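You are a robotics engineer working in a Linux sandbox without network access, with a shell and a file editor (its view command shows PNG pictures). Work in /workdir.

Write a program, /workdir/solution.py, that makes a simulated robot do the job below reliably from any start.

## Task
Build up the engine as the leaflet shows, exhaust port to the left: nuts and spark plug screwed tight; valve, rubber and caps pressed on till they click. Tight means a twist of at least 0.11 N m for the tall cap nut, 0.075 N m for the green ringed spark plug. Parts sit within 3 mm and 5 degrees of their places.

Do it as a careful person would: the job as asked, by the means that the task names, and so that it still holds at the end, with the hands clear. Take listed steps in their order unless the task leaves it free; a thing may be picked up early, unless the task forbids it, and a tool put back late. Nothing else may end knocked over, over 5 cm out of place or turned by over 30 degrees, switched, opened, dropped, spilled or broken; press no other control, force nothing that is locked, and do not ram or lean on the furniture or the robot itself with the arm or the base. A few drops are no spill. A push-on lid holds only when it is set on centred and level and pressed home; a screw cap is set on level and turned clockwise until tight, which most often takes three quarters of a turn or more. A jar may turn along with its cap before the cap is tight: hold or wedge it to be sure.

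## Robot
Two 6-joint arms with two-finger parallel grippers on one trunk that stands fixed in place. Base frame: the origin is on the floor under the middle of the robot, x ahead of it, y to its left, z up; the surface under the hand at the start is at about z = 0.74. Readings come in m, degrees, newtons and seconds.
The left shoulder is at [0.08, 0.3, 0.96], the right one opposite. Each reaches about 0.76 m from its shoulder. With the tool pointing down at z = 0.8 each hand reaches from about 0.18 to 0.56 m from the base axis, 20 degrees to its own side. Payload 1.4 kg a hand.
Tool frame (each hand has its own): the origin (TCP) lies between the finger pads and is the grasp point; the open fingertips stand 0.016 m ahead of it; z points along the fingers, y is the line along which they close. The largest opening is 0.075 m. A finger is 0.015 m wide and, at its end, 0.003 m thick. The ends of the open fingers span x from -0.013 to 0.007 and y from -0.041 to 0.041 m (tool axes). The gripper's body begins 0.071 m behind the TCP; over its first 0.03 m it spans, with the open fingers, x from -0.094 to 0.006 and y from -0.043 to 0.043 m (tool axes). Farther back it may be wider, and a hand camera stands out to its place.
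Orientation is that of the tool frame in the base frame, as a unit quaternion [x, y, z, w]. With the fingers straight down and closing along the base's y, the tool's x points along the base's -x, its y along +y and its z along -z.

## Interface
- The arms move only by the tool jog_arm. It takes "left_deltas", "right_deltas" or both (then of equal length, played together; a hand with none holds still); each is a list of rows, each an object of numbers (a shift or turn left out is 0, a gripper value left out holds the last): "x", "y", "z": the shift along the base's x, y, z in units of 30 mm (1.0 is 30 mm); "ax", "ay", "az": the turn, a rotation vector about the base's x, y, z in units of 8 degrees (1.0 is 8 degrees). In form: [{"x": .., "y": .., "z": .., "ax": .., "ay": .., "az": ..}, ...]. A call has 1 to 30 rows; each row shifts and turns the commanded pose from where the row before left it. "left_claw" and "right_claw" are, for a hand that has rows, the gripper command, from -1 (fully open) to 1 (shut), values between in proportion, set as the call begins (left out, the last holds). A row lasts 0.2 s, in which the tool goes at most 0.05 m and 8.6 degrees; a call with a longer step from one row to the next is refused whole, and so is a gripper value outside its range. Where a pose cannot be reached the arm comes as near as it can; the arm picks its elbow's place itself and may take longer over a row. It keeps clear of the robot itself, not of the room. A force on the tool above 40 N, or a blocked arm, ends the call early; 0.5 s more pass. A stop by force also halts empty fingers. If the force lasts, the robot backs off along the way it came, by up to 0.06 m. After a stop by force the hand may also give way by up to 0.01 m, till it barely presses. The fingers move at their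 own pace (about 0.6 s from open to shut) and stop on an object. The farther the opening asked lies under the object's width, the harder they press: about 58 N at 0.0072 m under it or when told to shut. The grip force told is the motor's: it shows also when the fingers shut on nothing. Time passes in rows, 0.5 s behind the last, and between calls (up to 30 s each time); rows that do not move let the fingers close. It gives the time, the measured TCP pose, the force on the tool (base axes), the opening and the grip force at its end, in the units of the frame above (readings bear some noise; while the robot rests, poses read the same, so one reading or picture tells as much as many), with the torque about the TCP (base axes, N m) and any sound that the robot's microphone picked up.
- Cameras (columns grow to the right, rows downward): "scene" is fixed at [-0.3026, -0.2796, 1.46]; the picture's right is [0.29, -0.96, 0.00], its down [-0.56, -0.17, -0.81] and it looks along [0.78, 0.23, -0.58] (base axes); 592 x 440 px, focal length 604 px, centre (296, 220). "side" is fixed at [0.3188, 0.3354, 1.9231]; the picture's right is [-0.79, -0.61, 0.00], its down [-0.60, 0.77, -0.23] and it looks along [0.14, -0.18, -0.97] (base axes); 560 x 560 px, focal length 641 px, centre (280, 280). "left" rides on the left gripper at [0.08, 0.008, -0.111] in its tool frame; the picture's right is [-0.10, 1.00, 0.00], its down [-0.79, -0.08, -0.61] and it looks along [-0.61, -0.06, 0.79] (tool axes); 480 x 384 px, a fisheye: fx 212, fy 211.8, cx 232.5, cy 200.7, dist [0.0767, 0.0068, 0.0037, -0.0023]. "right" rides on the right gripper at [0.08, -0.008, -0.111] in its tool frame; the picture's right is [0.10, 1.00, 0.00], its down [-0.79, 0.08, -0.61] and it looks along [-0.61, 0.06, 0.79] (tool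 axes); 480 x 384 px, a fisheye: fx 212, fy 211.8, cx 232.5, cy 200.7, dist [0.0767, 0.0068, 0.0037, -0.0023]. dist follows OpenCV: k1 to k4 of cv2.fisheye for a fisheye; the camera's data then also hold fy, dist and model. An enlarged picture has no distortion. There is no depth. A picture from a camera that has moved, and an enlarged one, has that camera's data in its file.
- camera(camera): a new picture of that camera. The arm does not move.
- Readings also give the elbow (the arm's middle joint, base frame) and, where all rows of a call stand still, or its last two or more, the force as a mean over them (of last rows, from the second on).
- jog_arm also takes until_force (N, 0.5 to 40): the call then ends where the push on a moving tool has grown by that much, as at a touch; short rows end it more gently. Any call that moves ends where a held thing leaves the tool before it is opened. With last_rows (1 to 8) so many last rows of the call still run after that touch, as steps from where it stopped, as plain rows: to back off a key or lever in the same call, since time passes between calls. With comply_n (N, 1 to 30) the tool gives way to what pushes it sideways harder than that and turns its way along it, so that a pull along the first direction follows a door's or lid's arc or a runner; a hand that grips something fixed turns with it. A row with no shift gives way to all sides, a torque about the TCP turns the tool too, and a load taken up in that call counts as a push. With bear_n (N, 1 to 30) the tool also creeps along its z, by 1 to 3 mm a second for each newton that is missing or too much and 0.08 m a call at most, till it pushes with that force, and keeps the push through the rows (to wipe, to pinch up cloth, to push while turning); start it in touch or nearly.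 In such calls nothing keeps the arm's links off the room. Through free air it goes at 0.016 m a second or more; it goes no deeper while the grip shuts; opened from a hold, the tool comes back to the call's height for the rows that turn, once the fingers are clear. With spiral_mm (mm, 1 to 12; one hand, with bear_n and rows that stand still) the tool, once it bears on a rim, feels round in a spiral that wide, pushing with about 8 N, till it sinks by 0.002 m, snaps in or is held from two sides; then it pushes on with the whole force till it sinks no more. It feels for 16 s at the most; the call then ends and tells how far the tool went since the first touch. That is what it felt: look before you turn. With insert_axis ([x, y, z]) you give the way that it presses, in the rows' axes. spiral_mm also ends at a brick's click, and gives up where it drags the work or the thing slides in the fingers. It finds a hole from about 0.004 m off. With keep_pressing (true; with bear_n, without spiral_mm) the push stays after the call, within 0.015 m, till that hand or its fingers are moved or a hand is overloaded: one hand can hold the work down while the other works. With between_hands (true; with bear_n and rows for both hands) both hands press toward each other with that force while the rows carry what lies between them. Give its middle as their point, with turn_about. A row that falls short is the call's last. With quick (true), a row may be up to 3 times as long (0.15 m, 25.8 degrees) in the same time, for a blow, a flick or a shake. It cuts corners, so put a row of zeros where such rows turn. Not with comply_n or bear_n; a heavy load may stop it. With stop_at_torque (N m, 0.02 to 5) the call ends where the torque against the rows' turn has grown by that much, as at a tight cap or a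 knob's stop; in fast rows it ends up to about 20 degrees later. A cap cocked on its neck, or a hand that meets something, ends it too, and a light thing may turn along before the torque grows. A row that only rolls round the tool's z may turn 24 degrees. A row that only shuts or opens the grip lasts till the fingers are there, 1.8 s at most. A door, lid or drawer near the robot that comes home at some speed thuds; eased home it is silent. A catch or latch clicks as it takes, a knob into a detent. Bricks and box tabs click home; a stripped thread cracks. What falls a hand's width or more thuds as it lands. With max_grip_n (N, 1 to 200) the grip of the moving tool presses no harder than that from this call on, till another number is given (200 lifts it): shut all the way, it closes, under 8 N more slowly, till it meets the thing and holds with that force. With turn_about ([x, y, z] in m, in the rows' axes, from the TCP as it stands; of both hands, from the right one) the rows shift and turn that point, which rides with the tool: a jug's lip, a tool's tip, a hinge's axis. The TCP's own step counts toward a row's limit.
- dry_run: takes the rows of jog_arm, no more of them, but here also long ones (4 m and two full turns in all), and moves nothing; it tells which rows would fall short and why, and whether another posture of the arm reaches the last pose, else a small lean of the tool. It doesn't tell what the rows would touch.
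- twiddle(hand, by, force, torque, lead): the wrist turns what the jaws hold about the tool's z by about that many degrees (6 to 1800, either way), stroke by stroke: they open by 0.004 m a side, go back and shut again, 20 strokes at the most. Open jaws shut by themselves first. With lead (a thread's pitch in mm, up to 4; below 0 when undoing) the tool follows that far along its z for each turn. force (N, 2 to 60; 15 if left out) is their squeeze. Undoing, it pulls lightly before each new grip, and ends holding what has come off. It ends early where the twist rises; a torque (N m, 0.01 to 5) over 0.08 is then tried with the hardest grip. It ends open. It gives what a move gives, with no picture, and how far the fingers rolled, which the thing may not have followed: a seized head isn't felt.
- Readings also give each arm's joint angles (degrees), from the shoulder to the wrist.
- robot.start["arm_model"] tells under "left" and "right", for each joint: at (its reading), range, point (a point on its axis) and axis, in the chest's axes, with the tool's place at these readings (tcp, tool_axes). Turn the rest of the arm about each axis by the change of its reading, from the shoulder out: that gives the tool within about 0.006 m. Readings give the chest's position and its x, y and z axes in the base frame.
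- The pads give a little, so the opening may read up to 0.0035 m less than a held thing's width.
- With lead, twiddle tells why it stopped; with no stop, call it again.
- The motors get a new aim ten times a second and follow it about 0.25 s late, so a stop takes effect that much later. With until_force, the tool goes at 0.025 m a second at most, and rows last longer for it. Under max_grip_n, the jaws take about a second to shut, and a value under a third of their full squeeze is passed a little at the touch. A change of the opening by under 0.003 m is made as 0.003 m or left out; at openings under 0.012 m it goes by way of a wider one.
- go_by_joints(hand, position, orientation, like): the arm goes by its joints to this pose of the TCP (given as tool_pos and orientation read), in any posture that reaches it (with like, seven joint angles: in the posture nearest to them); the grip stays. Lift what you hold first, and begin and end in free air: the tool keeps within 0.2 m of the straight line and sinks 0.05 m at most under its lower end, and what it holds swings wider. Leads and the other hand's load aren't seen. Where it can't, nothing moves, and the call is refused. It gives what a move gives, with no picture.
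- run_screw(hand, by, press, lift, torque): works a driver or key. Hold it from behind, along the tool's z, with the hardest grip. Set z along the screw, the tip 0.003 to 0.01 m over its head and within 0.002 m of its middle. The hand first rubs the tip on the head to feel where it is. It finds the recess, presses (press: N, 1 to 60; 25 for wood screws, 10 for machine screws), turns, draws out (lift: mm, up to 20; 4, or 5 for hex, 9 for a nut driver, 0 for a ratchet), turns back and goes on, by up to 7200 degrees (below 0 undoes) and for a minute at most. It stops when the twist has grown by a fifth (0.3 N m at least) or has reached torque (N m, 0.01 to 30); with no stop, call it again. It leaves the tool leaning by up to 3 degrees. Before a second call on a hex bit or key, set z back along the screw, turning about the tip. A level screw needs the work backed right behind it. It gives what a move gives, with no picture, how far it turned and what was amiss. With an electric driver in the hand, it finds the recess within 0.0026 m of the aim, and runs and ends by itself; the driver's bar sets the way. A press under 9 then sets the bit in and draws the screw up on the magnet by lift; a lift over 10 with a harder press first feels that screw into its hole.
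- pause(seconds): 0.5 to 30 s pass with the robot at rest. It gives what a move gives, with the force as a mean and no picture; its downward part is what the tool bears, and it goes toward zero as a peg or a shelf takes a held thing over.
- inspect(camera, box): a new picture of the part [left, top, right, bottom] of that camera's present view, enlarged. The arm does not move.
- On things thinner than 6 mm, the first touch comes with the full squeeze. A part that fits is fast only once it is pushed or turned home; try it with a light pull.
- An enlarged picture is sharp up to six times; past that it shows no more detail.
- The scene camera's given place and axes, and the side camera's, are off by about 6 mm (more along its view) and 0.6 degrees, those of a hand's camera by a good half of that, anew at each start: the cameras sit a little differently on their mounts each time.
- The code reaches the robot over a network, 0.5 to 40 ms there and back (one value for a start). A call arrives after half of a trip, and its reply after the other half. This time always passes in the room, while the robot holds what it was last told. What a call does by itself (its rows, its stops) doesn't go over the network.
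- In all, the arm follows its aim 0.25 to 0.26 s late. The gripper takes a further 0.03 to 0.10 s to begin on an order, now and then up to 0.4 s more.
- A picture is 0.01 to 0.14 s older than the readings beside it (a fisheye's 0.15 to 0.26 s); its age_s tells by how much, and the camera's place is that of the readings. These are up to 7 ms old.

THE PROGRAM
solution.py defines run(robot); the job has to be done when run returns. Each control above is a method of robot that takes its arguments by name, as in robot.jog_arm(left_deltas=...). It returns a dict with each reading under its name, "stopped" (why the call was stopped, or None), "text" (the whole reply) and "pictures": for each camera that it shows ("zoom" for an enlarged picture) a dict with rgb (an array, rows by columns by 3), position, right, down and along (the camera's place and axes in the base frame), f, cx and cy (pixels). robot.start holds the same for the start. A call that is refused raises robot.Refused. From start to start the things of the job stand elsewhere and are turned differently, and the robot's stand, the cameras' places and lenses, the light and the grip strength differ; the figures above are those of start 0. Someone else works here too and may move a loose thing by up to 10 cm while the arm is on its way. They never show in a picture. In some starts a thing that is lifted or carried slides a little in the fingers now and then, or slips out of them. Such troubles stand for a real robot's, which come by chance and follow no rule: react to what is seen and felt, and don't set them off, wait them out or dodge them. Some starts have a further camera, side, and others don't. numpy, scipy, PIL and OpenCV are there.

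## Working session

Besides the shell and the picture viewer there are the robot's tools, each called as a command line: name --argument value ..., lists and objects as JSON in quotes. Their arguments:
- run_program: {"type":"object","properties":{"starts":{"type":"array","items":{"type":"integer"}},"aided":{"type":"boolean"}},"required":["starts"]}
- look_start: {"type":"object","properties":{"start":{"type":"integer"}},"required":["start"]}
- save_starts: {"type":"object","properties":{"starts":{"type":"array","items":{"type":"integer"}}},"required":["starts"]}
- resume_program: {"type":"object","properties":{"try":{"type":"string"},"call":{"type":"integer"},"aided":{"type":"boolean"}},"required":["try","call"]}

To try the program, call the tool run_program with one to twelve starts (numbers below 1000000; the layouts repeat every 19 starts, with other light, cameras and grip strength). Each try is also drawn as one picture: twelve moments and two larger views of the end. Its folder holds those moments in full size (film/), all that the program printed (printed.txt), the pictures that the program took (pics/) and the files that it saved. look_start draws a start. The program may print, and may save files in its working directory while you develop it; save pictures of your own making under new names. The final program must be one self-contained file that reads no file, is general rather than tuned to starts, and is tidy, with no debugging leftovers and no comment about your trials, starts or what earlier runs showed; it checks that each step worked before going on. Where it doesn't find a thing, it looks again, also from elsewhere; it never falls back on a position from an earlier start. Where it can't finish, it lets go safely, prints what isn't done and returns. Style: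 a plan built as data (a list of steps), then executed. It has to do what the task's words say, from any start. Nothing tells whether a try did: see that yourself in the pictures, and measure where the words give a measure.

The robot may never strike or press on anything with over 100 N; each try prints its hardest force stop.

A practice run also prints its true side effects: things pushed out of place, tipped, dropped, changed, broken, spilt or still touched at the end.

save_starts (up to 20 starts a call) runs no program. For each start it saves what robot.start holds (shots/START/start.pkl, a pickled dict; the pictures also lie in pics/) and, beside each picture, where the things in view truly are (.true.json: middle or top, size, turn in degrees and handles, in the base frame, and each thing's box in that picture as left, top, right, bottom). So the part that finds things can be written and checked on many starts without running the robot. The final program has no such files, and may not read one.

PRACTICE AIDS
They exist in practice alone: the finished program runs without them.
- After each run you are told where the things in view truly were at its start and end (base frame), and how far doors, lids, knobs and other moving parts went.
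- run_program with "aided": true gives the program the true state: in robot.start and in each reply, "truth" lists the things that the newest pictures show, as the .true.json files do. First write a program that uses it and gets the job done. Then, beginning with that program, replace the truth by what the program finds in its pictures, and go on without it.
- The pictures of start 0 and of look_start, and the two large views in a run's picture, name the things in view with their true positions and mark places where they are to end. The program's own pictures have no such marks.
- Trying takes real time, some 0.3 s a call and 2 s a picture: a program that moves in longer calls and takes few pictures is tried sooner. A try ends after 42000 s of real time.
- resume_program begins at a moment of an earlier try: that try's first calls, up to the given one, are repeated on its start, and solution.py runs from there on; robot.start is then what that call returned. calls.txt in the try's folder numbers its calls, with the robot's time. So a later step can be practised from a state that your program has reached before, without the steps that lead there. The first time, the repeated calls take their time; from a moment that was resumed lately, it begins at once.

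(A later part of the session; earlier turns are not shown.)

```bash
cd /workdir; cat src/c_vision.py src/d_linkage.py
```

```text
# ---------------------------------------------------------------- fitting shapes to pictures

class Frame:
    """A pose within a parent frame, with what is known of it before a fit."""

    fuzz = 0.05  # by how many pixels its outline may seem too large or too small

    def __init__(self, T, parent=None, shape=None):
        self.T, self.parent, self.shape = T.copy(), parent, shape
        self.prior, self.info, self.spread = self.T, np.zeros((6, 6)), np.zeros((6, 6))

    def world(self):
        return self.T if self.parent is None else self.parent.world() @ self.T

    def chain(self):
        return [self] + ([] if self.parent is None else self.parent.chain())

    def doubt(self, shift, turn_by, axes=None):
        """Take the pose as known to these standard deviations, along its own axes or the given ones."""
        sigma = np.r_[np.broadcast_to(shift, 3), np.broadcast_to(turn_by, 3)]
        R = np.eye(3) if axes is None else axes.T @ self.world()[:3, :3]
        both = np.kron(np.eye(2), R)
        self.prior, self.info = self.T.copy(), both.T @ np.diag(sigma ** -2.0) @ both
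        return self


class View:
    """A pinhole picture, taken from a frame whose axes are right, down and along."""

    def __init__(self, picture, frame):
        self.rgb, self.frame = picture["rgb"], frame
        self.f, self.centre = float(picture["f"]), np.array([picture["cx"], picture["cy"]]) - 0.5
        self.size = np.array(self.rgb.shape[1::-1])
        self.soft = cv2.GaussianBlur(self.rgb.astype(np.float32), (0, 0), 0.7)
        self.maps, self.covers = {}, []

    def eye(self):
        return self.frame.world()[:3, 3]

    def project(self, points):
        p = apply(inv(self.frame.world()), points)
        return p[..., :2] / np.maximum(p[..., 2:], 1e-3) * self.f + self.centre

    def inside(self, pixels, border=3):
        return np.all((pixels >= border) & (pixels < self.size - 1 - border), axis=-1)

    def ray(self, pixels):
        flat = (np.asarray(pixels, float) - self.centre) / self.f
        return unit(np.concatenate([flat, np.ones_like(flat[..., :1])], -1)) @ self.frame.world()[:3, :3].T

    def on_level(self, pixels, z):
        ray = self.ray(pixels)
        return self.eye() + ray * (z - self.eye()[2]) / np.minimum(ray[..., 2:], -1e-3)

    def pixel_size(self, point):
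        return float(apply(inv(self.frame.world()), point)[2]) / self.f

    def normals(self, points, along):
        """Pixels of edge points, the normals there, and how squarely each edge is seen."""
        pixels = self.project(points)
        step = self.project(points + along * 1e-4) - pixels
        square = np.linalg.norm(np.cross(unit(points - self.eye()), along), axis=1)
        return pixels, unit(step) @ np.array([[0.0, 1], [-1, 0]]), square

    def steps(self, pixels, normals, reach):
        """The offsets and strengths of colour steps along each normal."""
        offsets = np.arange(-reach - 2, reach + 3, dtype=np.float32)
        profile = 0
        for side in (-1.2, 0, 1.2):
            centre = pixels + side * normals[:, ::-1] * [1, -1]
            grid = (centre[:, None] + offsets[None, :, None] * normals[:, None]).astype(np.float32)
            profile = profile + cv2.remap(self.soft, grid, None, cv2.INTER_LINEAR,
                                          borderMode=cv2.BORDER_REPLICATE) / 3
        change = np.linalg.norm(profile[:, 2:] - profile[:, :-2], axis=2)
        before, peak, after = change[:, :-2], change[:, 1:-1], change[:, 2:]
        is_peak = (peak > before) & (peak >= after)
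        exact = offsets[2:-2] + 0.5 * (after - before) / np.maximum(2 * peak - before - after, 1e-3) * is_peak
        contrast = np.maximum(peak - 2.5, 0) / (profile[:, 2:-2].mean(2) + 40)
        strength = is_peak * contrast / (contrast + 0.06)
        best = np.argsort(-strength, axis=1)[:, :6]
        return np.take_along_axis(exact, best, 1), np.take_along_axis(strength, best, 1)

    def edge_maps(self, shrink):
        """How strongly an edge of each of eight directions lies at or next to each pixel."""
        if shrink not in self.maps:
            small = cv2.resize(self.soft, None, fx=1 / shrink, fy=1 / shrink, interpolation=cv2.INTER_AREA)
            gx, gy = (cv2.Sobel(small, cv2.CV_32F, k, 1 - k) / 4 for k in (1, 0))
            xx, xy, yy = (np.einsum("ijk,ijk->ij", a, b) for a, b in ((gx, gx), (gx, gy), (gy, gy)))
            contrast = np.maximum(np.sqrt(xx + yy) - 3, 0) / (small.mean(2) + 40)
            strength = contrast / (contrast + 0.1) / (xx + yy + 1e-3) ** 3
            maps = []
            for c, s in polygon(1.0, 16)[:8].astype(np.float32):
                response = strength * (c * c * xx + 2 * c * s * xy + s * s * yy) ** 3
                maps.append(cv2.GaussianBlur(response, (0, 0), 0.7))
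            self.maps[shrink] = maps
        return self.maps[shrink]


def unhidden(eye, points, covers, owner=None):
    """Which of the points the covering bodies leave in sight."""
    seen = np.ones(len(points), bool)
    for body in covers:
        if not seen.any():
            break
        back = inv(body.world())
        grow = -0.25 * MM if body is owner else getattr(body, "halo", -0.25 * MM)
        seen[seen] = ~body.shape.hides(apply(back, eye), apply(back, points[seen]), grow)
    return seen


def past_balls(eye, points, balls):
    """Which of the points these balls (rows of x, y, z and radius) leave in sight."""
    rays, ways = unit(points - eye)[:, None], balls[:, :3] - eye
    along = np.maximum(np.sum(rays * ways, -1, keepdims=True), 0)
    return np.all(np.linalg.norm(ways - along * rays, axis=-1) > 1.3 * balls[:, 3], axis=1)


def visible(view, body, covers, most, border=4):
    """The edge points of a body that a view shows: their numbers, points and directions in its frame."""
    T = body.world()
    points, along, exists = body.shape.outline(apply(inv(T), view.eye()))
    pixels, _, square = view.normals(apply(T, points), along @ T[:3, :3].T)
    keep = np.flatnonzero(exists & view.inside(pixels, border) & (square > 0.3))
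    keep = keep[thinned(len(keep), 3 * most)]
    covers = [body] + [c for c in dict.fromkeys(view.covers + list(covers)) if c is not body]
    keep = keep[unhidden(view.eye(), apply(T, points[keep]), covers, body)]
    keep = keep[thinned(len(keep), most)]
    return keep, points[keep], along[keep]


def thinned(count, most):
    return np.sort(np.argsort(np.arange(count) * 0.618034 % 1)[:most])


class Trace:
    """The edges of one body in one view, with the colour steps found near them."""

    def __init__(self, view, body, covers, reach, most):
        self.view, self.body = view, body
        self.numbers, self.points, along = visible(view, body, covers, most)
        T = body.world()
        self.pixels, self.normals, _ = view.normals(apply(T, self.points), along @ T[:3, :3].T)
        self.offsets = self.strengths = np.zeros((0, 1))
        self.swell, self.outward, self.reach = 0.0, np.zeros(0), 4
        if len(self.points):
            grain = view.pixel_size(apply(T, self.points.mean(0)))
            self.reach = int(np.clip(reach / max(grain, 1e-5), 4, 36))
            self.offsets, self.strengths = view.steps(self.pixels, self.normals, self.reach)
            spokes = self.pixels - self.pixels.mean(0)
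            self.outward = np.sum(spokes * self.normals, 1) / (np.linalg.norm(spokes, axis=1).mean() + 1)

    def match(self, sigma):
        """The distance from each edge point to its likeliest step, and the belief in that step."""
        moved = np.sum((self.view.project(apply(self.body.world(), self.points)) - self.pixels) * self.normals, 1)
        errors = self.offsets - (moved + self.swell * self.outward)[:, None]
        belief = self.strengths * np.exp(-0.5 * (errors / sigma) ** 2)
        best = belief.argmax(1)[:, None]
        return np.take_along_axis(errors, best, 1)[:, 0], np.take_along_axis(belief, best, 1)[:, 0]

    def pull(self):
        """The world points, and how a shift of each moves its pixel along the normal."""
        world = apply(self.body.world(), self.points)
        camera = self.view.frame.world()
        p = apply(inv(camera), world)
        slope = np.c_[self.normals, -np.sum(self.normals * p[:, :2], 1) / p[:, 2]] * self.view.f / p[:, 2:]
        return world, slope @ camera[:3, :3].T

    def jacobian(self, free):
        world, slope = self.pull()
        J = np.zeros((len(world), 6 * len(free)))
        for k, frame in enumerate(free):
            sign = (frame in self.body.chain()) - (frame in self.view.frame.chain())
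            if sign:
                T = frame.world()
                J[:, 6 * k:6 * k + 6] = sign * np.c_[slope @ T[:3, :3], np.cross(world - T[:3, 3], slope) @ T[:3, :3]]
        return J


def fit(pairs, free, covers=(), reach=2.5 * MM, most=350):
    """Move the free frames till each (view, body) pair's edges lie on colour steps.

    Gives for each pair the share of its edge points that found a step, and how many there were."""
    size = 6 * len(free)
    for span, finest, shares in ((reach, 1.6, np.linspace(1, 0, 6)), (0, 0.8, (0.6, 0.4, 0.2, 0, 0))):
        traces = [Trace(view, body, covers, span, most) for view, body in pairs]
        for share in shares:
            total = np.diag(np.r_[np.zeros(size), [trace.body.fuzz ** -2 for trace in traces]])
            push = -total @ np.r_[np.zeros(size), [trace.swell for trace in traces]]
            for trace, column in zip(traces, np.eye(len(traces))):
                if len(trace.points):
                    sigma = finest * (0.6 * trace.reach / finest) ** share
                    errors, belief = trace.match(sigma)
                    weight = belief / (belief + 0.25) / max(sigma, 1.0) ** 2 / (1 + len(errors) / 150)
                    J = np.hstack([trace.jacobian(free), np.outer(trace.outward, column)])
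                    total += J.T @ (J * weight[:, None])
                    push += J.T @ (weight * errors)
            for k, frame in enumerate(free):
                own = slice(6 * k, 6 * k + 6)
                total[own, own] += frame.info
                push[own] -= frame.info @ between(frame.prior, frame.T)
            step = np.linalg.solve(total, push)
            for k, frame in enumerate(free):
                frame.T = nudge(frame.T, step[6 * k:6 * k + 6])
            for trace, change in zip(traces, step[size:]):
                trace.swell += change
    spread = np.linalg.inv(total)
    for k, frame in enumerate(free):
        frame.spread = spread[6 * k:6 * k + 6, 6 * k:6 * k + 6]
    return [(float(np.mean(np.minimum(t.match(1.2)[1] / 0.5, 1))) if len(t.points) else 0.0, len(t.points))
            for t in traces]


def gather(layers, pixels, reach):
    """The mean of each pixel's layer round that pixel, for every shift up to reach."""
    total = np.zeros((2 * reach + 1,) * 2, np.float32)
    for layer, (u, v) in zip(layers, np.round(pixels).astype(int).tolist()):
        top, left = max(v - reach, 0), max(u - reach, 0)
        patch = layer[top:max(v + reach + 1, 0), left:max(u + reach + 1, 0)]
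        top, left = top - v + reach, left - u + reach
        total[top:top + patch.shape[0], left:left + patch.shape[1]] += patch
    return total / max(len(pixels), 1)


def edge_scores(view, pixels, normals, shrink, reach):
    maps = view.edge_maps(shrink)
    direction = np.round(np.arctan2(normals[:, 1], normals[:, 0]) * 8 / math.pi).astype(int) % 8
    return gather([maps[d] for d in direction], (pixels + 0.5) / shrink - 0.5, reach)


def best_shift(scores, shrink):
    v, u = np.unravel_index(scores.argmax(), scores.shape)
    return float(scores[v, u]), (np.array([u, v]) - len(scores) // 2) * float(shrink)


def guesses(view, body, covers, motions, reach, shrink, keep=1, most=160):
    """Try world motions of a body, each with every small shift in the picture.

    Gives the best ones: the score, the motion, and the turn about the eye that makes the shift."""
    found, T = [], body.world()
    _, points, along = visible(view, body, covers, most, border=-reach * shrink // 2)
    if len(points) < 8:
        return [(0.0, np.eye(4), np.eye(4))]
    for motion in motions:
        world = apply(motion @ T, points)
        pixels, normals, _ = view.normals(world, along @ (motion @ T)[:3, :3].T)
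        score, shift = best_shift(edge_scores(view, pixels, normals, shrink, reach), shrink)
        middle = pixels.mean(0)
        found.append((score, motion, about(view.eye(), swing(view.ray(middle), view.ray(middle + shift)))))
    return sorted(found, key=lambda item: -item[0])[:keep]


def refind(view, body, covers, motions, slack, shift, turn_by, axes):
    """Fit a body that may be off by some slack, or by one of the motions. Gives its match and its edge count.

    Shift and turn_by are the doubts along the axes."""
    start, centre, results = body.T.copy(), body.centre(), []
    pixels = slack / view.pixel_size(centre)
    shrink = max(2, round(pixels / 20))
    for _, motion, glance in guesses(view, body, covers, motions, max(round(pixels / shrink), 2), shrink, keep=2):
        ray, way = unit(apply(glance @ motion, centre) - view.eye()), centre - view.eye()
        far = np.sum((way @ axes) * (ray @ axes) / np.square(shift)) / np.sum(np.square(ray @ axes / shift))
        body.T = start
        move_frame(body, shifted(motion, view.eye() + far * ray - apply(motion, centre)))
        fit([(view, body)], [body.doubt(shift, turn_by, axes)], covers, reach=2 * MM + body.shape.radius / 20)
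        results.append((fit([(view, body)], [body], covers, MM)[0], body.T.copy()))
    result, body.T = max(results, key=lambda item: item[0][0])
    return result


def move_frame(frame, motion):
    """Move a frame by a motion given in base axes."""
    frame.T = frame.T @ inv(frame.world()) @ motion @ frame.world()


# ---------------------------------------------------------------- an arm's joints

JOINTS = [0, 1, 3, 4, 5, 6]
DOWN = np.diag([-1.0, 1.0, -1.0])
MASSES = np.array([0, 1.47, 0.98, 0.47, 0.4, 0.9])
OFFSET, SAG, PLAY, BASE, MOUNT = (slice(k, k + 6) for k in range(0, 30, 6))
USUAL_ERRORS = np.r_[np.zeros(6), np.array([0, 0.04, 0.1, 0.25, 0.4, 0]) * DEG,
                     np.array([-0.16, -0.06, -0.05, -0.1, -0.15, -0.1]) * DEG, np.zeros(12)]
ERROR_SPREAD = np.r_[np.array([0.5, 0.6, 0.6, 2.5, 1.8, 2.5, 0.01, 0.05, 0.1, 0.25, 0.3, 0.1]) * DEG,
                     np.full(6, 0.1 * DEG), 8 * MM, 4 * MM, 2 * MM, 0.7 * DEG, 1.2 * DEG, 0.01 * DEG,
                     np.full(3, 0.4 * MM), np.full(3, 0.15 * DEG)]


def turns(axis, angles):
    """The matrices that turn about one of the three axes."""
    R = np.zeros(np.shape(angles) + (3, 3))
    i, j = (axis + 1) % 3, (axis + 2) % 3
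    R[..., axis, axis] = 1
    R[..., i, i] = R[..., j, j] = np.cos(angles)
    R[..., j, i] = np.sin(angles)
    R[..., i, j] = -R[..., j, i]
    return R


class Linkage:
    """The geometry of one arm, and the errors of its joint readings as learnt from pictures."""

    def __init__(self, start, side):
        model = start["arm_model"][side]
        rest = np.radians(model["at"])[JOINTS]
        points, axes = np.array(model["point"])[JOINTS], unit(np.array(model["axis"])[JOINTS])
        wrist = points[4] + axes[4] * np.dot(points[5] - points[4], axes[4])
        steps = np.diff(np.vstack([points[:4], wrist]), axis=0)
        self.bars = (steps[:, 2] + 1j * (steps @ np.cross(axes[1], Z))) * np.exp(-1j * np.r_[0, np.cumsum(rest[1:4])])
        self.foot = points[0] + start["chest position"]
        self.tip = np.array(model["tool_axes"]) @ (model["tcp"] - wrist)
        self.limits = np.radians(model["range"])[JOINTS]
        self.limits[0] = -100 * DEG, 100 * DEG
        self.errors, self.spread = USUAL_ERRORS.copy(), np.diag(ERROR_SPREAD ** 2)
        own = self.solve(pose(np.add(model["tcp"], start["chest position"]), np.array(model["tool_axes"]).T))[0]
        self.signs = np.sign(np.sum(self.links(own)[1] * axes, 1))
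        self.zeros = np.round((own - self.signs * rest) / math.pi) * math.pi

    def angles(self, told, position):
        """The joint angles from their rounded readings, refined by the tool's position."""
        q = self.zeros + self.signs * np.radians(told)[JOINTS]
        points, axes, T = self.links(q)
        J = np.cross(axes, T[:3, 3] - points).T
        return q + J.T @ np.linalg.solve(J @ J.T + 0.1 ** 2 * np.eye(3), position - T[:3, 3])

    def links(self, angles):
        """For joint angles (one set or many): a point on each axis, the axes, and the tool's pose."""
        pitch = np.cumsum(angles[..., 1:4], -1)
        flat = self.bars[0] + np.cumsum(self.bars[1:] * np.exp(1j * pitch), -1)
        flat = np.concatenate([0 * flat[..., :1], 0 * flat[..., :1] + self.bars[0], flat, flat[..., -1:]], -1)
        plane = turns(2, angles[..., 0])
        points = self.foot + flat.imag[..., None] * plane[..., None, :, 0] + flat.real[..., None] * Z
        fork = plane @ turns(1, pitch[..., 2] - math.pi)
        T = np.zeros(angles.shape[:-1] + (4, 4))
        T[..., :3, :3] = fork @ turns(0, math.pi / 2 - angles[..., 4]) @ DOWN @ turns(2, angles[..., 5])
        T[..., :3, 3], T[..., 3, 3] = points[..., 5, :] + T[..., :3, :3] @ self.tip, 1
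        across = plane[..., 1]
        return points, np.stack([plane[..., 2], across, across, across, -fork[..., 0], T[..., :3, 2]], -2), T

    def solve(self, T):
        """The joint angles for tool poses, and by what angle they keep clear of their limits."""
        wrist = T[..., :3, 3] - T[..., :3, :3] @ self.tip - self.foot
        swivel = np.arctan2(wrist[..., 1], wrist[..., 0])
        R = turns(2, -swivel) @ T[..., :3, :3]
        pitch = np.arctan2(-R[..., 0, 2], -R[..., 2, 2]) + math.pi
        rest = wrist[..., 2] + 1j * np.hypot(wrist[..., 0], wrist[..., 1]) - self.bars[0]
        rest = rest - self.bars[3] * np.exp(1j * pitch)
        upper, fore = np.abs(self.bars[1:3])
        cosine = (np.abs(rest) ** 2 - upper ** 2 - fore ** 2) / (2 * upper * fore)
        bend = np.arccos(np.clip(cosine, -1, 1))
        elbow = bend - np.angle(self.bars[2] / self.bars[1])
        shoulder = np.angle(rest / (self.bars[1] + self.bars[2] * np.exp(1j * elbow)))
        angles = np.stack([swivel, shoulder, elbow, wrap(pitch - shoulder - elbow),
                           np.arccos(np.clip(R[..., 1, 2], -1, 1)), np.arctan2(R[..., 1, 0], R[..., 1, 1])], -1)
        room = np.minimum(angles - self.limits[:, 0], self.limits[:, 1] - angles).min(-1)
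        spare = upper + fore - np.abs(rest)
        return angles, np.minimum(room, (spare - 4.5 * MM) * DEG / (1.3 * MM))

    def weight(self, angles):
        """The torque of the arm's weight about each joint."""
        points, axes, T = self.links(angles)
        ends = np.concatenate([points[..., 1:, :], (T @ [-0.04, 0, -0.04, 1])[..., None, :3]], -2)
        outer = np.cumsum(MASSES[::-1])[::-1, None]
        moments = np.cumsum((MASSES[:, None] * (points + ends) / 2)[..., ::-1, :], -2)[..., ::-1, :] - outer * points
        return 9.8 * (axes[..., 1] * moments[..., 0] - axes[..., 0] * moments[..., 1])

    def base(self):
        return shifted(about(self.foot, rot(self.errors[BASE][3:])), self.errors[BASE][:3])

    def slip(self, q, slack=0.0):
        """True joint angles less their readings; slack (-1 to 1) is where each motor stands within its play."""
        return self.errors[OFFSET] + self.errors[SAG] * self.weight(q) + self.errors[PLAY] * slack

    def true(self, q, slack=0.0):
        """The links where they truly are at the given readings."""
        points, axes, T = self.links(q + self.slip(q, slack))
        base = self.base()
        return apply(base, points), axes @ base[:3, :3].T, base @ T

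    def readings(self, T):
        """The readings at which the tool truly has these poses, and the room left to the limits."""
        angles, room = self.solve(inv(self.base()) @ T)
        q = angles - self.slip(angles - self.errors[OFFSET])
        return q, np.minimum(room, np.minimum(q - self.limits[:, 0], self.limits[:, 1] - q).min(-1))

    def jacobian(self, q, point=None):
        points, axes, T = self.true(q)
        return np.c_[np.cross(axes, (T[:3, 3] if point is None else point) - points), axes].T

    def influence(self, q, slack):
        """The tool's true pose, and how each error nudges it."""
        T = self.true(q, slack)[2]
        back = np.kron(np.eye(2), T[:3, :3].T)
        J = back @ self.jacobian(q)
        base = np.eye(6)
        base[:3, 3:] = np.cross(np.eye(3), T[:3, 3] - self.foot).T
        return T, np.hstack([J, J * self.weight(q), J * slack, back @ base, np.eye(6)])


def calibrate(sightings, engine, engine_free):
    """Fit the arms' errors, and the engine's place, to hand poses that were seen relative to the engine."""
    linkages = list(dict.fromkeys(s[0] for s in sightings))
    size = len(ERROR_SPREAD)
    sigma = np.r_[np.array([0.05, 0.05, 0.2]) * (1 if engine_free else 1e-7), np.tile(ERROR_SPREAD, len(linkages))]
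    roughness = np.diag(np.r_[np.full(3, 0.5 * MM), np.full(3, 0.1 * DEG)] ** 2)
    for round_number in range(4):
        total = np.diag(sigma ** -2.0)
        push = total @ np.concatenate([np.zeros(3)] + [USUAL_ERRORS - k.errors for k in linkages])
        for linkage, q, slack, seen, spread in sightings:
            T, influence = linkage.influence(q, slack)
            J = np.zeros((6, len(sigma)))
            first = 3 + size * linkages.index(linkage)
            J[:, first:first + size] = influence
            J[:3, :3] = -T[:3, :3].T @ np.c_[X, Y, np.cross(Z, T[:3, 3] - engine.T[:3, 3])]
            J[3:, 2] = -T[2, :3]
            error = between(nudge(T, linkage.errors[MOUNT]), engine.T @ seen)
            weight = np.linalg.inv(spread + roughness)
            if round_number:
                weight /= 1 + error @ weight @ error / 30
            total += J.T @ weight @ J
            push += J.T @ weight @ error
        spread = np.linalg.inv(total * np.outer(sigma, sigma)) * np.outer(sigma, sigma)
        step = spread @ push
        engine.T = pose(engine.T[:3, 3] + [step[0], step[1], 0], rot(Z * step[2]) @ engine.T[:3, :3])
        for k, linkage in enumerate(linkages):
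            own = slice(3 + size * k, 3 + size * (k + 1))
            linkage.errors, linkage.spread = linkage.errors + step[own], spread[own, own]
```

```bash
cd /workdir; cat src/e_arm.py
```

```text
# ---------------------------------------------------------------- the room and the arms

class Body(Frame):
    """A thing with a shape and a pose."""

    def __init__(self, name, shape, T, parent=None, halo=-0.25 * MM):
        super().__init__(T, parent, shape)
        self.name, self.halo = name, halo

    def centre(self):
        return apply(self.world(), self.shape.middle)


def trunk_shape():
    s = Shape(10)
    s.box((-250, -431, 785), (150, 431, 850), "black")
    for side in (1, -1):
        s.lathe([(54, 850), (54, 1015)], "black", at(60, side * 300))
    s.box((-160, -50, 895), (-30, 50, 1500), "black")
    return s.finish()


class Room:
    """Everything that stands on or by the bench."""

    def __init__(self):
        self.trunk = Body("trunk", trunk_shape(), np.eye(4))
        self.bodies = []
        self.engine = None
        self.walls = np.zeros((0, 4))

    def clearance(self, balls, skip=(), table=True):
        """The least gap between the balls (rows of x, y, z and radius) and the things."""
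        balls = balls.reshape(-1, 4)
        least = (balls[:, 2] - balls[:, 3]).min() - TABLE if table else 1.0
        for wall in self.walls:
            least = min(least, (balls[:, :3] @ wall[:3] + wall[3] - balls[:, 3]).min())
        low, high = (balls[:, :3] - balls[:, 3:]).min(0), (balls[:, :3] + balls[:, 3:]).max(0)
        for body in self.bodies:
            centre = body.centre()
            if body not in skip and norm(centre - np.clip(centre, low, high)) < body.shape.radius + 0.04:
                least = min(least, body.shape.gap(apply(inv(body.world()), balls[:, :3]), balls[:, 3]))
        return least

    def touching(self, balls, skip):
        """For each set of balls: whether any of them is inside a thing."""
        hit = np.zeros(len(balls), bool)
        for body in self.bodies + [self.trunk]:
            near = np.linalg.norm(balls[:, 0, :3] - body.centre(), axis=1) < body.shape.radius + 0.22
            for chunk in np.array_split(np.flatnonzero(near & ~hit & (body not in skip)), len(balls) // 300 + 1):
                points, radii = apply(inv(body.world()), balls[chunk, :, :3]), balls[chunk, :, 3]
                inside = np.linalg.norm(points - np.clip(points, body.shape.low, body.shape.high), axis=2) <= radii
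                inside[inside] = body.shape.distance(points[inside]) < radii[inside]
                hit[chunk] = inside.any(1)
        return hit

    def floor(self, points):
        """The height of what there is to rest on under each point."""
        heights = np.full(points.shape[:-1], TABLE)
        for body in self.bodies:
            if body.shape.floors:
                local = apply(inv(body.world()), points)
                for x, y, wide, deep, top in body.shape.floors:
                    heights[(np.abs(local[..., 0] - x) < wide) & (np.abs(local[..., 1] - y) < deep)] = TABLE + top
        return heights

    def dropped(self, shape, T):
        """A pose, lowered or raised till the shape rests on something."""
        points = apply(T, shape.skin[:, :3])
        return shifted(T, Z * (self.floor(points) - points[:, 2]).max())


def carried(poses, balls):
    """Balls given in a frame, at each of its poses."""
    points = balls[:, :3] @ np.swapaxes(poses[..., :3, :3], -1, -2) + poses[..., None, :3, 3]
    return np.concatenate([points, np.broadcast_to(balls[:, 3:], points.shape[:-1] + (1,))], -1)


def hand_balls(opening):
    """Balls that cover the hand; those far from the fingertips are padded, since their place is less sure."""
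    finger = FINGER_BALLS + [0, opening / 2, 0, 0]
    balls = np.vstack([finger, finger * [1, -1, 1, 1], PALM_BALLS])
    balls[:, 3] += 0.03 * np.maximum(np.linalg.norm(balls[:, :3] * [1, 0, 1], axis=1) - 0.02, 0)
    return balls


def stance(yaw, pitch, roll=0.0):
    """Tool orientations that lean from straight down towards a heading, then roll about the fingers."""
    return turns(2, yaw) @ turns(1, -pitch) @ DOWN @ turns(2, roll)


def poses_of(positions, matrices):
    T = np.zeros(np.broadcast_shapes(np.shape(positions)[:-1], np.shape(matrices)[:-2]) + (4, 4))
    T[..., :3, :3], T[..., :3, 3], T[..., 3, 3] = matrices, positions, 1
    return T


FOLDED = np.radians([0, -52, 130, 58, 90, 0])
ROOM_TO_LIMITS = 4 * DEG
MOST_OPEN = 0.075
JOINT_COST = np.array([1.5, 1.0, 1.0, 0.6, 0.6, 0.4])
UNLOADED = np.array([True, False, False, False, True, True])
JITTER = np.array([0.08, 0.13, 0.17, 0.2, 0.2, 0.3]) * DEG
STIFFNESS = np.array([80.0, 80.0, 80.0, 10.0, 10.0, 10.0])


class Arm:
    """One arm with its hand and camera. Poses are the true ones, as far as they are known."""

    def __init__(self, robot, side, room):
        self.robot, self.side, self.room = robot, side, room
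        self.linkage = Linkage(robot.start, side)
        self.lens = robot.start["pictures"][side]
        self.other = self.load = self.command = None
        self.fix, self.fixed_at = np.eye(4), FOLDED
        self.q, self.slack = FOLDED, np.zeros(6)
        self.adrift, self.boost, self.clicks, self.bench = False, np.full(6, 1.1), 0, None
        self.droop, self.drag, self.lessons = np.radians([0, -0.3, 0, 0, 0, 0]), np.zeros(6), np.zeros(6)
        self.read(robot.start)
        axes = rot(rotvec(np.c_[self.lens["right"], self.lens["down"], self.lens["along"]]))
        self.mount = inv(self.told) @ pose(self.lens["position"], axes)

    # ---- readings

    def read(self, reply):
        self.reply = reply
        self.told = pose(reply[self.side + "_tool_pos"], Rotation.from_quat(reply[self.side + "_orientation"]).as_matrix())
        before, self.q = self.q, self.linkage.angles(reply[self.side + "_joint angles"], self.told[:3, 3])
        self.opening = float(reply[self.side + "_opening"])
        if self.command is None:
            self.command = self.q
        self.aim = self.command - self.burden(self.q)
        lead = self.aim - self.q
        loose = np.where(np.abs(lead) > 0.15 * DEG, np.sign(lead), self.slack + (self.q - before) / (0.16 * DEG))
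        self.slack = np.clip(np.where(UNLOADED, loose, lead / self.friction(self.q)), -1, 1)
        self.hand = Frame(self.correction(self.q) @ self.modelled())
        self.fingers = [Body("finger", shape, pose((0, side * self.opening / 2, 0)), self.hand, 0.6 * MM)
                        for side, shape in FINGERS.items()]
        self.palm = Body("palm", PALM, np.eye(4), self.hand, 3 * MM)
        if self.load is not None:
            self.load.parent = self.hand

    def modelled(self):
        return self.linkage.true(self.q, self.slack)[2]

    def correction(self, q):
        """What the last sighting of the engine added to the model; it fades away from that posture."""
        share = math.exp(-(norm(q - self.fixed_at) / 0.6) ** 2)
        anchor = self.linkage.links(self.fixed_at)[2]
        return blend(anchor, self.fix @ anchor, share) @ inv(anchor)

    def learn(self):
        """Keep what a fit has found of the hand's pose."""
        self.fix, self.fixed_at = self.hand.T @ inv(self.modelled()), self.q

    def postures(self, T):
        """The readings that give these poses of the hand, and the room left to the joints' limits."""
        middle = self.linkage.readings(T.reshape(-1, 4, 4)[-1])[0]
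        return self.linkage.readings(inv(self.correction(middle)) @ T)

    def friction(self, q):
        """How far the command must be ahead of each joint to keep it moving."""
        load = np.abs(self.linkage.weight(q))
        return (np.array([0.35, 0.35, 0.6, 1.0, 0.95, 0.74]) + load * [0, 0.12, 0.08, 0.25, 0, 0]) * DEG + self.drag

    def burden(self, q):
        """How far the command must be ahead of each joint to carry the arm and its load."""
        if self.load is None:
            return self.droop
        points, axes, T = self.linkage.links(q)
        centre = (T @ np.r_[apply(self.load.T, self.load.shape.middle), 1])[..., None, :3]
        return self.droop + self.load.kind.weight * np.cross(axes, centre - points)[..., 2] / STIFFNESS

    # ---- keeping clear

    def limb_balls(self, q):
        points, axes, _ = self.linkage.true(q)
        back = unit(points[..., 2, :] - points[..., 3, :])
        knee = points[..., 2, :] + 0.055 * np.cross(axes[..., 2, :], back)
        spans = [(points[..., 1, :], points[..., 2, :], 5, 0.05), (knee, points[..., 3, :], 6, 0.045),
                 (points[..., 4, :], points[..., 4, :] - 0.06 * axes[..., 4, :], 3, 0.04)]
        return np.stack([np.concatenate([a + (b - a) * share, np.full(a.shape[:-1] + (1,), radius)], -1)
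                         for a, b, count, radius in spans for share in np.linspace(0, 1, count)], -2)

    def outline(self, q):
        """A few coarse balls for the whole arm."""
        hand = np.array([(-0.04, 0, -0.15, 0.04), (-0.07, 0, -0.07, 0.06), (-0.02, 0, -0.07, 0.06),
                         (-0.01, 0, -0.015, 0.045), (0.04, 0, -0.122, 0.025), (0.088, 0, -0.122, 0.025)])
        if self.load is not None:
            hand = np.vstack([hand, np.r_[apply(self.load.T, self.load.shape.middle), self.load.shape.radius]])
        return np.concatenate([self.limb_balls(q), carried(self.linkage.true(q)[2], hand)], -2)

    def apart(self, q, other_q):
        a, b = self.outline(q).reshape(-1, 1, 4), self.other.outline(other_q).reshape(1, -1, 4)
        return float((np.linalg.norm(a[..., :3] - b[..., :3], axis=2) - a[..., 3] - b[..., 3]).min())

    def clearance(self, q, opening=None, skip=(), table=True):
        """The least gap between the empty arm, in any of these postures, and the room or the trunk."""
        balls, limbs = hand_balls(self.opening if opening is None else opening), self.limb_balls(q)
        hand, told = carried(self.linkage.true(q)[2], balls), carried(self.linkage.links(q)[2], balls[:-6])
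        outer = np.concatenate([part for one in (hand, told) for part in (one[..., ::4, :], one[..., -len(PALM_BALLS):, :])]
                               + [limbs[..., 6:, :] + [0, 0, 0, 0.01]], -2).reshape(-1, 4)
        least = min(self.room.trunk.shape.gap(outer[:, :3], outer[:, 3]) - 0.008,
                    self.room.clearance(limbs[..., 3:, :], skip) - 0.006)
        return least if least < 0 else min(least, self.room.clearance(hand, skip, table))

    def free(self, path):
        """The least gap on a way through open space, the load and the other arm included."""
        skip = [self.load]
        least = min(self.apart(path, self.other.q) - 0.005, self.clearance(path, skip=skip))
        if self.load is not None and least > 0:
            load = carried(self.linkage.true(path)[2] @ self.load.T, self.load.shape.skin)
            outer = load.reshape(-1, 4)
            least = min(least, self.room.clearance(load, skip), self.room.trunk.shape.gap(outer[:, :3], outer[:, 3]))
        return least

    def divided(self, corners, shift, turn_by):
        """Postures along straight lines in joint space, close enough for the tool to move in such steps."""
        path = [corners[0][None]]
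        for a, b in zip(corners, corners[1:]):
            T = self.linkage.links(np.linspace(a, b, 9))[2]
            steps = np.array([gap(P, Q) for P, Q in zip(T, T[1:])])
            count = 8 * max(np.linalg.norm(steps[:, :3], axis=1).max() / shift,
                            np.linalg.norm(steps[:, 3:], axis=1).max() / turn_by)
            path.append(np.linspace(a, b, int(count) + 2)[1:])
        return np.vstack(path)

    def detours(self, start, goal):
        yield []
        for lift in (8, 16, 28):
            up = np.array([0, -lift, 0, lift / 2, 0, 0]) * DEG
            yield [(start + goal) / 2 + up]
            yield [start + up]
            yield [goal + up]
            yield [start + up, goal + up]
        yield [np.r_[q[0], FOLDED[1:]] for q in (start, goal)]
        chance = np.random.default_rng(0)
        for spread in np.linspace(0.1, 0.5, 60):
            up = np.array([0, -spread, 0, 0, 0, 0])
            yield [q + up + chance.normal(0, spread / 2, 6) for q in (start, goal)]

    def route(self, goal):
        """Corners in joint space of a free way to a posture."""
        ends = [min(self.free(q[None]), 0.02) - 0.003 for q in (self.q, goal)]
        limits = self.linkage.limits + [ROOM_TO_LIMITS, -ROOM_TO_LIMITS]
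        for detour in self.detours(self.q, goal):
            corners = [self.q] + [np.clip(q, np.maximum(limits[:, 0], [-2, -2, 0.5, -2, 0, -3]), limits[:, 1])
                                  for q in detour] + [goal]
            path = self.divided(corners, 0.02, 8 * DEG)
            if (self.free(path[:3]) > min(ends) and self.free(path[-3:]) > min(ends)
                    and (len(path) < 7 or self.free(path[3:-3]) > max(min(ends), 0.012))):
                return corners
        raise Trouble(f"the {self.side} arm finds no free way")

    # ---- moving

    def play(self, aims, **options):
        """Command these postures, one a row. Tells why the arm stopped early, if it did."""
        rows, last, aims = [], self.linkage.links(self.command)[2], np.asarray(aims)
        for T in self.linkage.links(aims + self.burden(aims))[2]:
            step = gap(last, T)
            count = int(max(norm(step[:3]) / 0.049, norm(step[3:]) / (8.5 * DEG))) + 1
            values = np.r_[step[:3] / 0.03, step[3:] / (8 * DEG)] / count
            for k in range(count):
                rows.append((dict(zip(("x", "y", "z", "ax", "ay", "az"), values.tolist())),
                             pose(last[:3, 3] + step[:3] * (k + 1) / count,
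                                  rot(step[3:] * (k + 1) / count) @ last[:3, :3])))
            last = T
        for first in range(0, len(rows), 30):
            part = rows[first:first + 30]
            try:
                reply = self.robot.jog_arm(**{self.side + "_deltas": [row for row, _ in part]}, **options)
            except self.robot.Refused as refusal:
                return str(refusal)
            self.clicks += any(sound in reply["text"].partition("heard")[2] for sound in ("snap", "click"))
            trouble = reply["stopped"] or ("out of reach" if "out of reach" in reply["text"] else None)
            self.command = None if trouble else self.linkage.solve(part[-1][1])[0]
            self.read(reply)
            if trouble:
                self.adrift = True
                return trouble
        return None

    def follow(self, path, rest=2, push=0.0, free=False, wait=0, **options):
        """Go along postures, with the command ahead of each joint by its friction and by a push."""
        path = np.vstack([self.q, path])
        leads, lead = [], np.clip((self.aim - self.q) / self.friction(self.q), -1, 1)
        for k in range(1, len(path)):
            ahead = path[min(k + 2, len(path) - 1)] - path[k - 1]
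            moving = np.minimum(np.abs(ahead) / (0.12 * DEG), 1) ** 2
            lead = moving * np.sign(ahead) + (1 - moving) * lead * 0.5
            leads.append(lead)
        aims = path[1:] + np.array(leads) * (self.friction(path[1:]) - self.linkage.errors[PLAY]) + push
        eased = [path[-1]] if self.load is not None and self.load.kind.weight else []
        trouble = self.play(np.vstack([self.q] * wait + [aims] + [aims[-1]] * rest + eased), **options)
        record('follow', self, path)
        if trouble:
            raise Trouble(f"the {self.side} arm was stopped: {trouble}")
        if free and rest > 1 and not eased:
            way = np.sign(path[-1] - path[-2]) * (np.abs(path[-1] - path[-2]) > 0.2 * DEG)
            self.lessons += np.abs(way)
            change = np.abs(way) * np.clip(self.q - path[-1], -DEG, DEG) * np.maximum(1 / (self.lessons + 6), 0.04)
            self.droop, self.drag = self.droop - change, np.maximum(self.drag - change * way, -0.25 * DEG)

    def travel(self, goal, rest=2):
        """Go through open space to a posture."""
        if self.adrift:
            self.anchor()
        speed = 0.04 if self.load is None else 0.032
        self.follow(self.divided(self.route(goal), speed, 8 * DEG)[1:], rest, free=True)
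        if np.abs(self.q - goal).max() > 6 * DEG:
            raise Trouble(f"the {self.side} arm did not get through")

    def anchor(self):
        """Set the command anew, since it is not known exactly after a stop."""
        try:
            reply = self.robot.go_by_joints(hand=self.side, position=self.told[:3, 3].tolist(),
                                            orientation=Rotation.from_matrix(self.told[:3, :3]).as_quat().tolist(),
                                            like=list(self.reply[self.side + "_joint angles"]))
        except self.robot.Refused:
            return
        self.command, self.adrift = self.q, False
        self.read(reply)

    def park(self):
        goal = FOLDED + [-5 * DEG, 0, 0, 0, 0, 0]
        if np.abs(self.q - goal).max() > 6 * DEG:
            self.travel(goal, rest=0)

    def glide(self, goal, step=0.012, rest=2, free=False):
        """Go straight to a pose."""
        way = gap(self.hand.T, goal)
        count = int(max(norm(way[:3]) / step, norm(way[3:]) / (500 * step * DEG))) + 1
        path, room = self.postures(np.array([blend(self.hand.T, goal, (k + 1) / count) for k in range(count)]))
        if room.min() < -3 * DEG:
            raise Trouble(f"the {self.side} arm cannot reach")
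        self.follow(path, rest, free=free)

    def sinking(self, point):
        """The way in which a point of the hand goes down when the shoulder alone turns."""
        return unit(self.linkage.jacobian(self.q, point)[:3, 1])

    def nudge_by(self, error, point, weights):
        """Make up for a small shift and turn of a point of the hand, by a short tug on the fewest joints."""
        J, error, options = weights @ self.linkage.jacobian(self.q, point), weights @ error, []
        for chosen in itertools.product((0, 1), repeat=6):
            step = np.linalg.solve((J * chosen).T @ (J * chosen) + 1e-4 * np.eye(6), (J * chosen).T @ error)
            options.append((norm(error - J @ step) ** 2 + norm(J * chosen * JITTER) ** 2, step))
        step = min(options[1:], key=lambda option: option[0])[1]
        way, start, play = np.sign(step), self.q, self.linkage.errors[PLAY]
        link = start + play * self.slack
        end, friction = link + step - play * way, self.friction(start) * way
        tug, hold = (np.where(step, end + friction * share, self.aim) for share in (self.boost, 0.55))
        self.play([tug, tug, hold])
        share = (self.q + play * self.slack - link) / np.where(step, step, np.nan)
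        trace('   step', step / DEG, 'share', share, 'boost', self.boost)
        self.boost = np.clip(self.boost * np.where(share < 0.45, 1.13, np.where(share > 1.6, 0.88, 1)), 0.7, 2.2)

    def settle(self, goal, tolerance=1.2 * MM, tries=4):
        """Bring the fingertips close to where a pose puts them."""
        weights = np.diag([1, 1, 1, 0.02, 0.02, 0.02])
        for _ in range(tries):
            error = gap(self.hand.T, goal)
            trace('settle', weights @ error * 1000)
            if norm(weights @ error) < tolerance:
                break
            self.nudge_by(error, self.hand.T[:3, 3], weights)

    def sink(self, point, depth):
        """Lower a point of the hand by turning the shoulder alone, which keeps it from straying sideways."""
        by = depth / -self.linkage.jacobian(self.q, point)[2, 1]
        aims = np.tile(self.q + (self.aim - self.q) * 0.5, (6, 1))
        aims[:, 1] = self.q[1] + self.friction(self.q)[1] * 1.1 + by * np.array([0, 0.25, 0.5, 0.75, 1, 1])
        return self.play(aims)

    def leaning(self, force, point):
        """The lead of the command with which a point of the hand pushes with a force."""
        torque = self.linkage.jacobian(self.q, point)[:3].T @ force
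        return torque / STIFFNESS

    def shake(self, point, radius, twist, force):
        """Stir a point of the hand round in small circles, and twist it to and fro, while it pushes down."""
        shares = np.abs(np.sin(np.linspace(0, math.pi, 22)[1:])) ** 0.5
        circles = [shifted(about(point, rot(Z * twist * share * math.sin(k * 0.6))) @ self.hand.T,
                           radius * share * compass(k * math.pi / 4)) for k, share in enumerate(shares)]
        self.follow(self.postures(np.array(circles))[0], rest=1, push=np.outer(shares, self.leaning(-force * Z, point)))

    def press(self, point, force):
        """Push a point of the hand down with a force, and ease off again."""
        if self.adrift:
            self.anchor()
        start, lead = self.q, self.leaning(-force * Z, point)
        way = gap(*self.linkage.links(np.array([start, start + lead]))[2])
        shares = np.linspace(0, 1, min(int(max(norm(way[:3]) / 0.03, norm(way[3:]) / (6 * DEG))) + 2, 14))
        self.play(start + np.r_[shares[1:], 1, 1, shares[-2::-1]][:, None] * lead)

    def claw(self, opening, force=200):
        """The order to open or shut the fingers; they press with this force at the most."""
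        return {self.side + "_claw": float(np.clip(1 - 2 * opening / MOST_OPEN, -1, 1)), "max_grip_n": force}

    def jaws(self, opening, force=200, rows=1):
        return self.play([self.aim] * rows, **self.claw(opening, force))

    # ---- seeing

    def box_round(self, centre, half):
        """The box of the fisheye picture whose enlargement covers a square, given as slopes off the axis."""
        lens = self.lens
        matrix = np.array([[lens["f"], 0, lens["cx"]], [0, lens.get("fy", lens["f"]), lens["cy"]], [0, 0, 1.0]])
        dist, size = np.array(lens["dist"], float), lens["rgb"].shape[1::-1]
        corners = np.array([[-1, -1], [1, -1], [1, 1], [-1, 1.0]])
        pixels = cv2.fisheye.distortPoints((centre + half * corners)[None], matrix, dist)[0]
        box = np.array([max(pixels[0, 0], pixels[3, 0]), max(pixels[0, 1], pixels[1, 1]),
                        min(pixels[1, 0], pixels[2, 0]), min(pixels[2, 1], pixels[3, 1])])
        box[:2] = np.clip(box[:2], 0, np.array(size) - 20.0)
        box[2:] = np.clip(box[2:], box[:2] + 20, size)
        return box.tolist()

    def picture(self, point, radius):
        """An enlarged picture of the ball round a point."""
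        local = apply(inv(self.hand.T @ self.mount), point)
        depth = max(local[2], 0.03)
        half = min(max(radius * norm(local) / depth ** 2, 0.17), 1.1)
        reply = self.robot.inspect(camera=self.side, box=self.box_round(np.clip(local[:2] / depth, -1.3, 1.3), half))
        view = View(reply["pictures"]["zoom"], Frame(self.mount, self.hand))
        view.arm, view.covers = self, self.fingers + [self.palm]
        view.limbs = np.vstack([self.limb_balls(self.q)[:11], self.other.outline(self.other.q)])
        return view

    def cover(self):
        """The arm as another camera sees it."""
        return self.fingers + [self.palm, Body("camera", CAMERA, np.eye(4), self.hand, 2 * MM)]

    def viewpoints(self, point, far, rise, want=None):
        """Postures from which the camera sees a point past the fingers, the most convenient first."""
        outward = heading(point - self.linkage.foot)
        yaw, pitch, roll, distance = (a.ravel() for a in np.meshgrid(
            outward + np.arange(-180, 180, 15) * DEG, np.arange(90 - rise[1], 91 - rise[0], 8) * DEG,
            np.array([-70, -35, 0, 35, 70]) * DEG, np.linspace(*far, 4)))
        R = stance(yaw, pitch, roll)
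        eyes = point - R[:, :, 2] * distance[:, None]
        R = R @ turns(1, np.array(11 * DEG))
        q, room = self.linkage.readings(poses_of(eyes - R @ self.mount[:3, 3], R))
        cost = np.linalg.norm((q - self.q) * JOINT_COST, axis=1) + 8 * (distance - far[0])
        if want is not None:
            cost += want(eyes)
        order = [k for k in np.argsort(cost) if room[k] > 2 * ROOM_TO_LIMITS]
        return q[order], eyes[order]

    def face(self, point, far=(0.2, 0.32), rise=(35, 90), want=None, sees=None, avoid=None):
        """Take the camera to where it sees a point. Tells whether there is such a place."""
        ways = 0
        for q, eye in itertools.islice(zip(*self.viewpoints(point, far, rise, want)), 400):
            if avoid is not None and self.apart(q, avoid) < 0.015:
                continue
            if (sees is None or sees(eye)) and self.free(q[None]) > 0.025:
                try:
                    self.travel(q, rest=3)
                    return True
                except Trouble:
                    ways += 1
                    if ways > 2:
                        break
        return False
```

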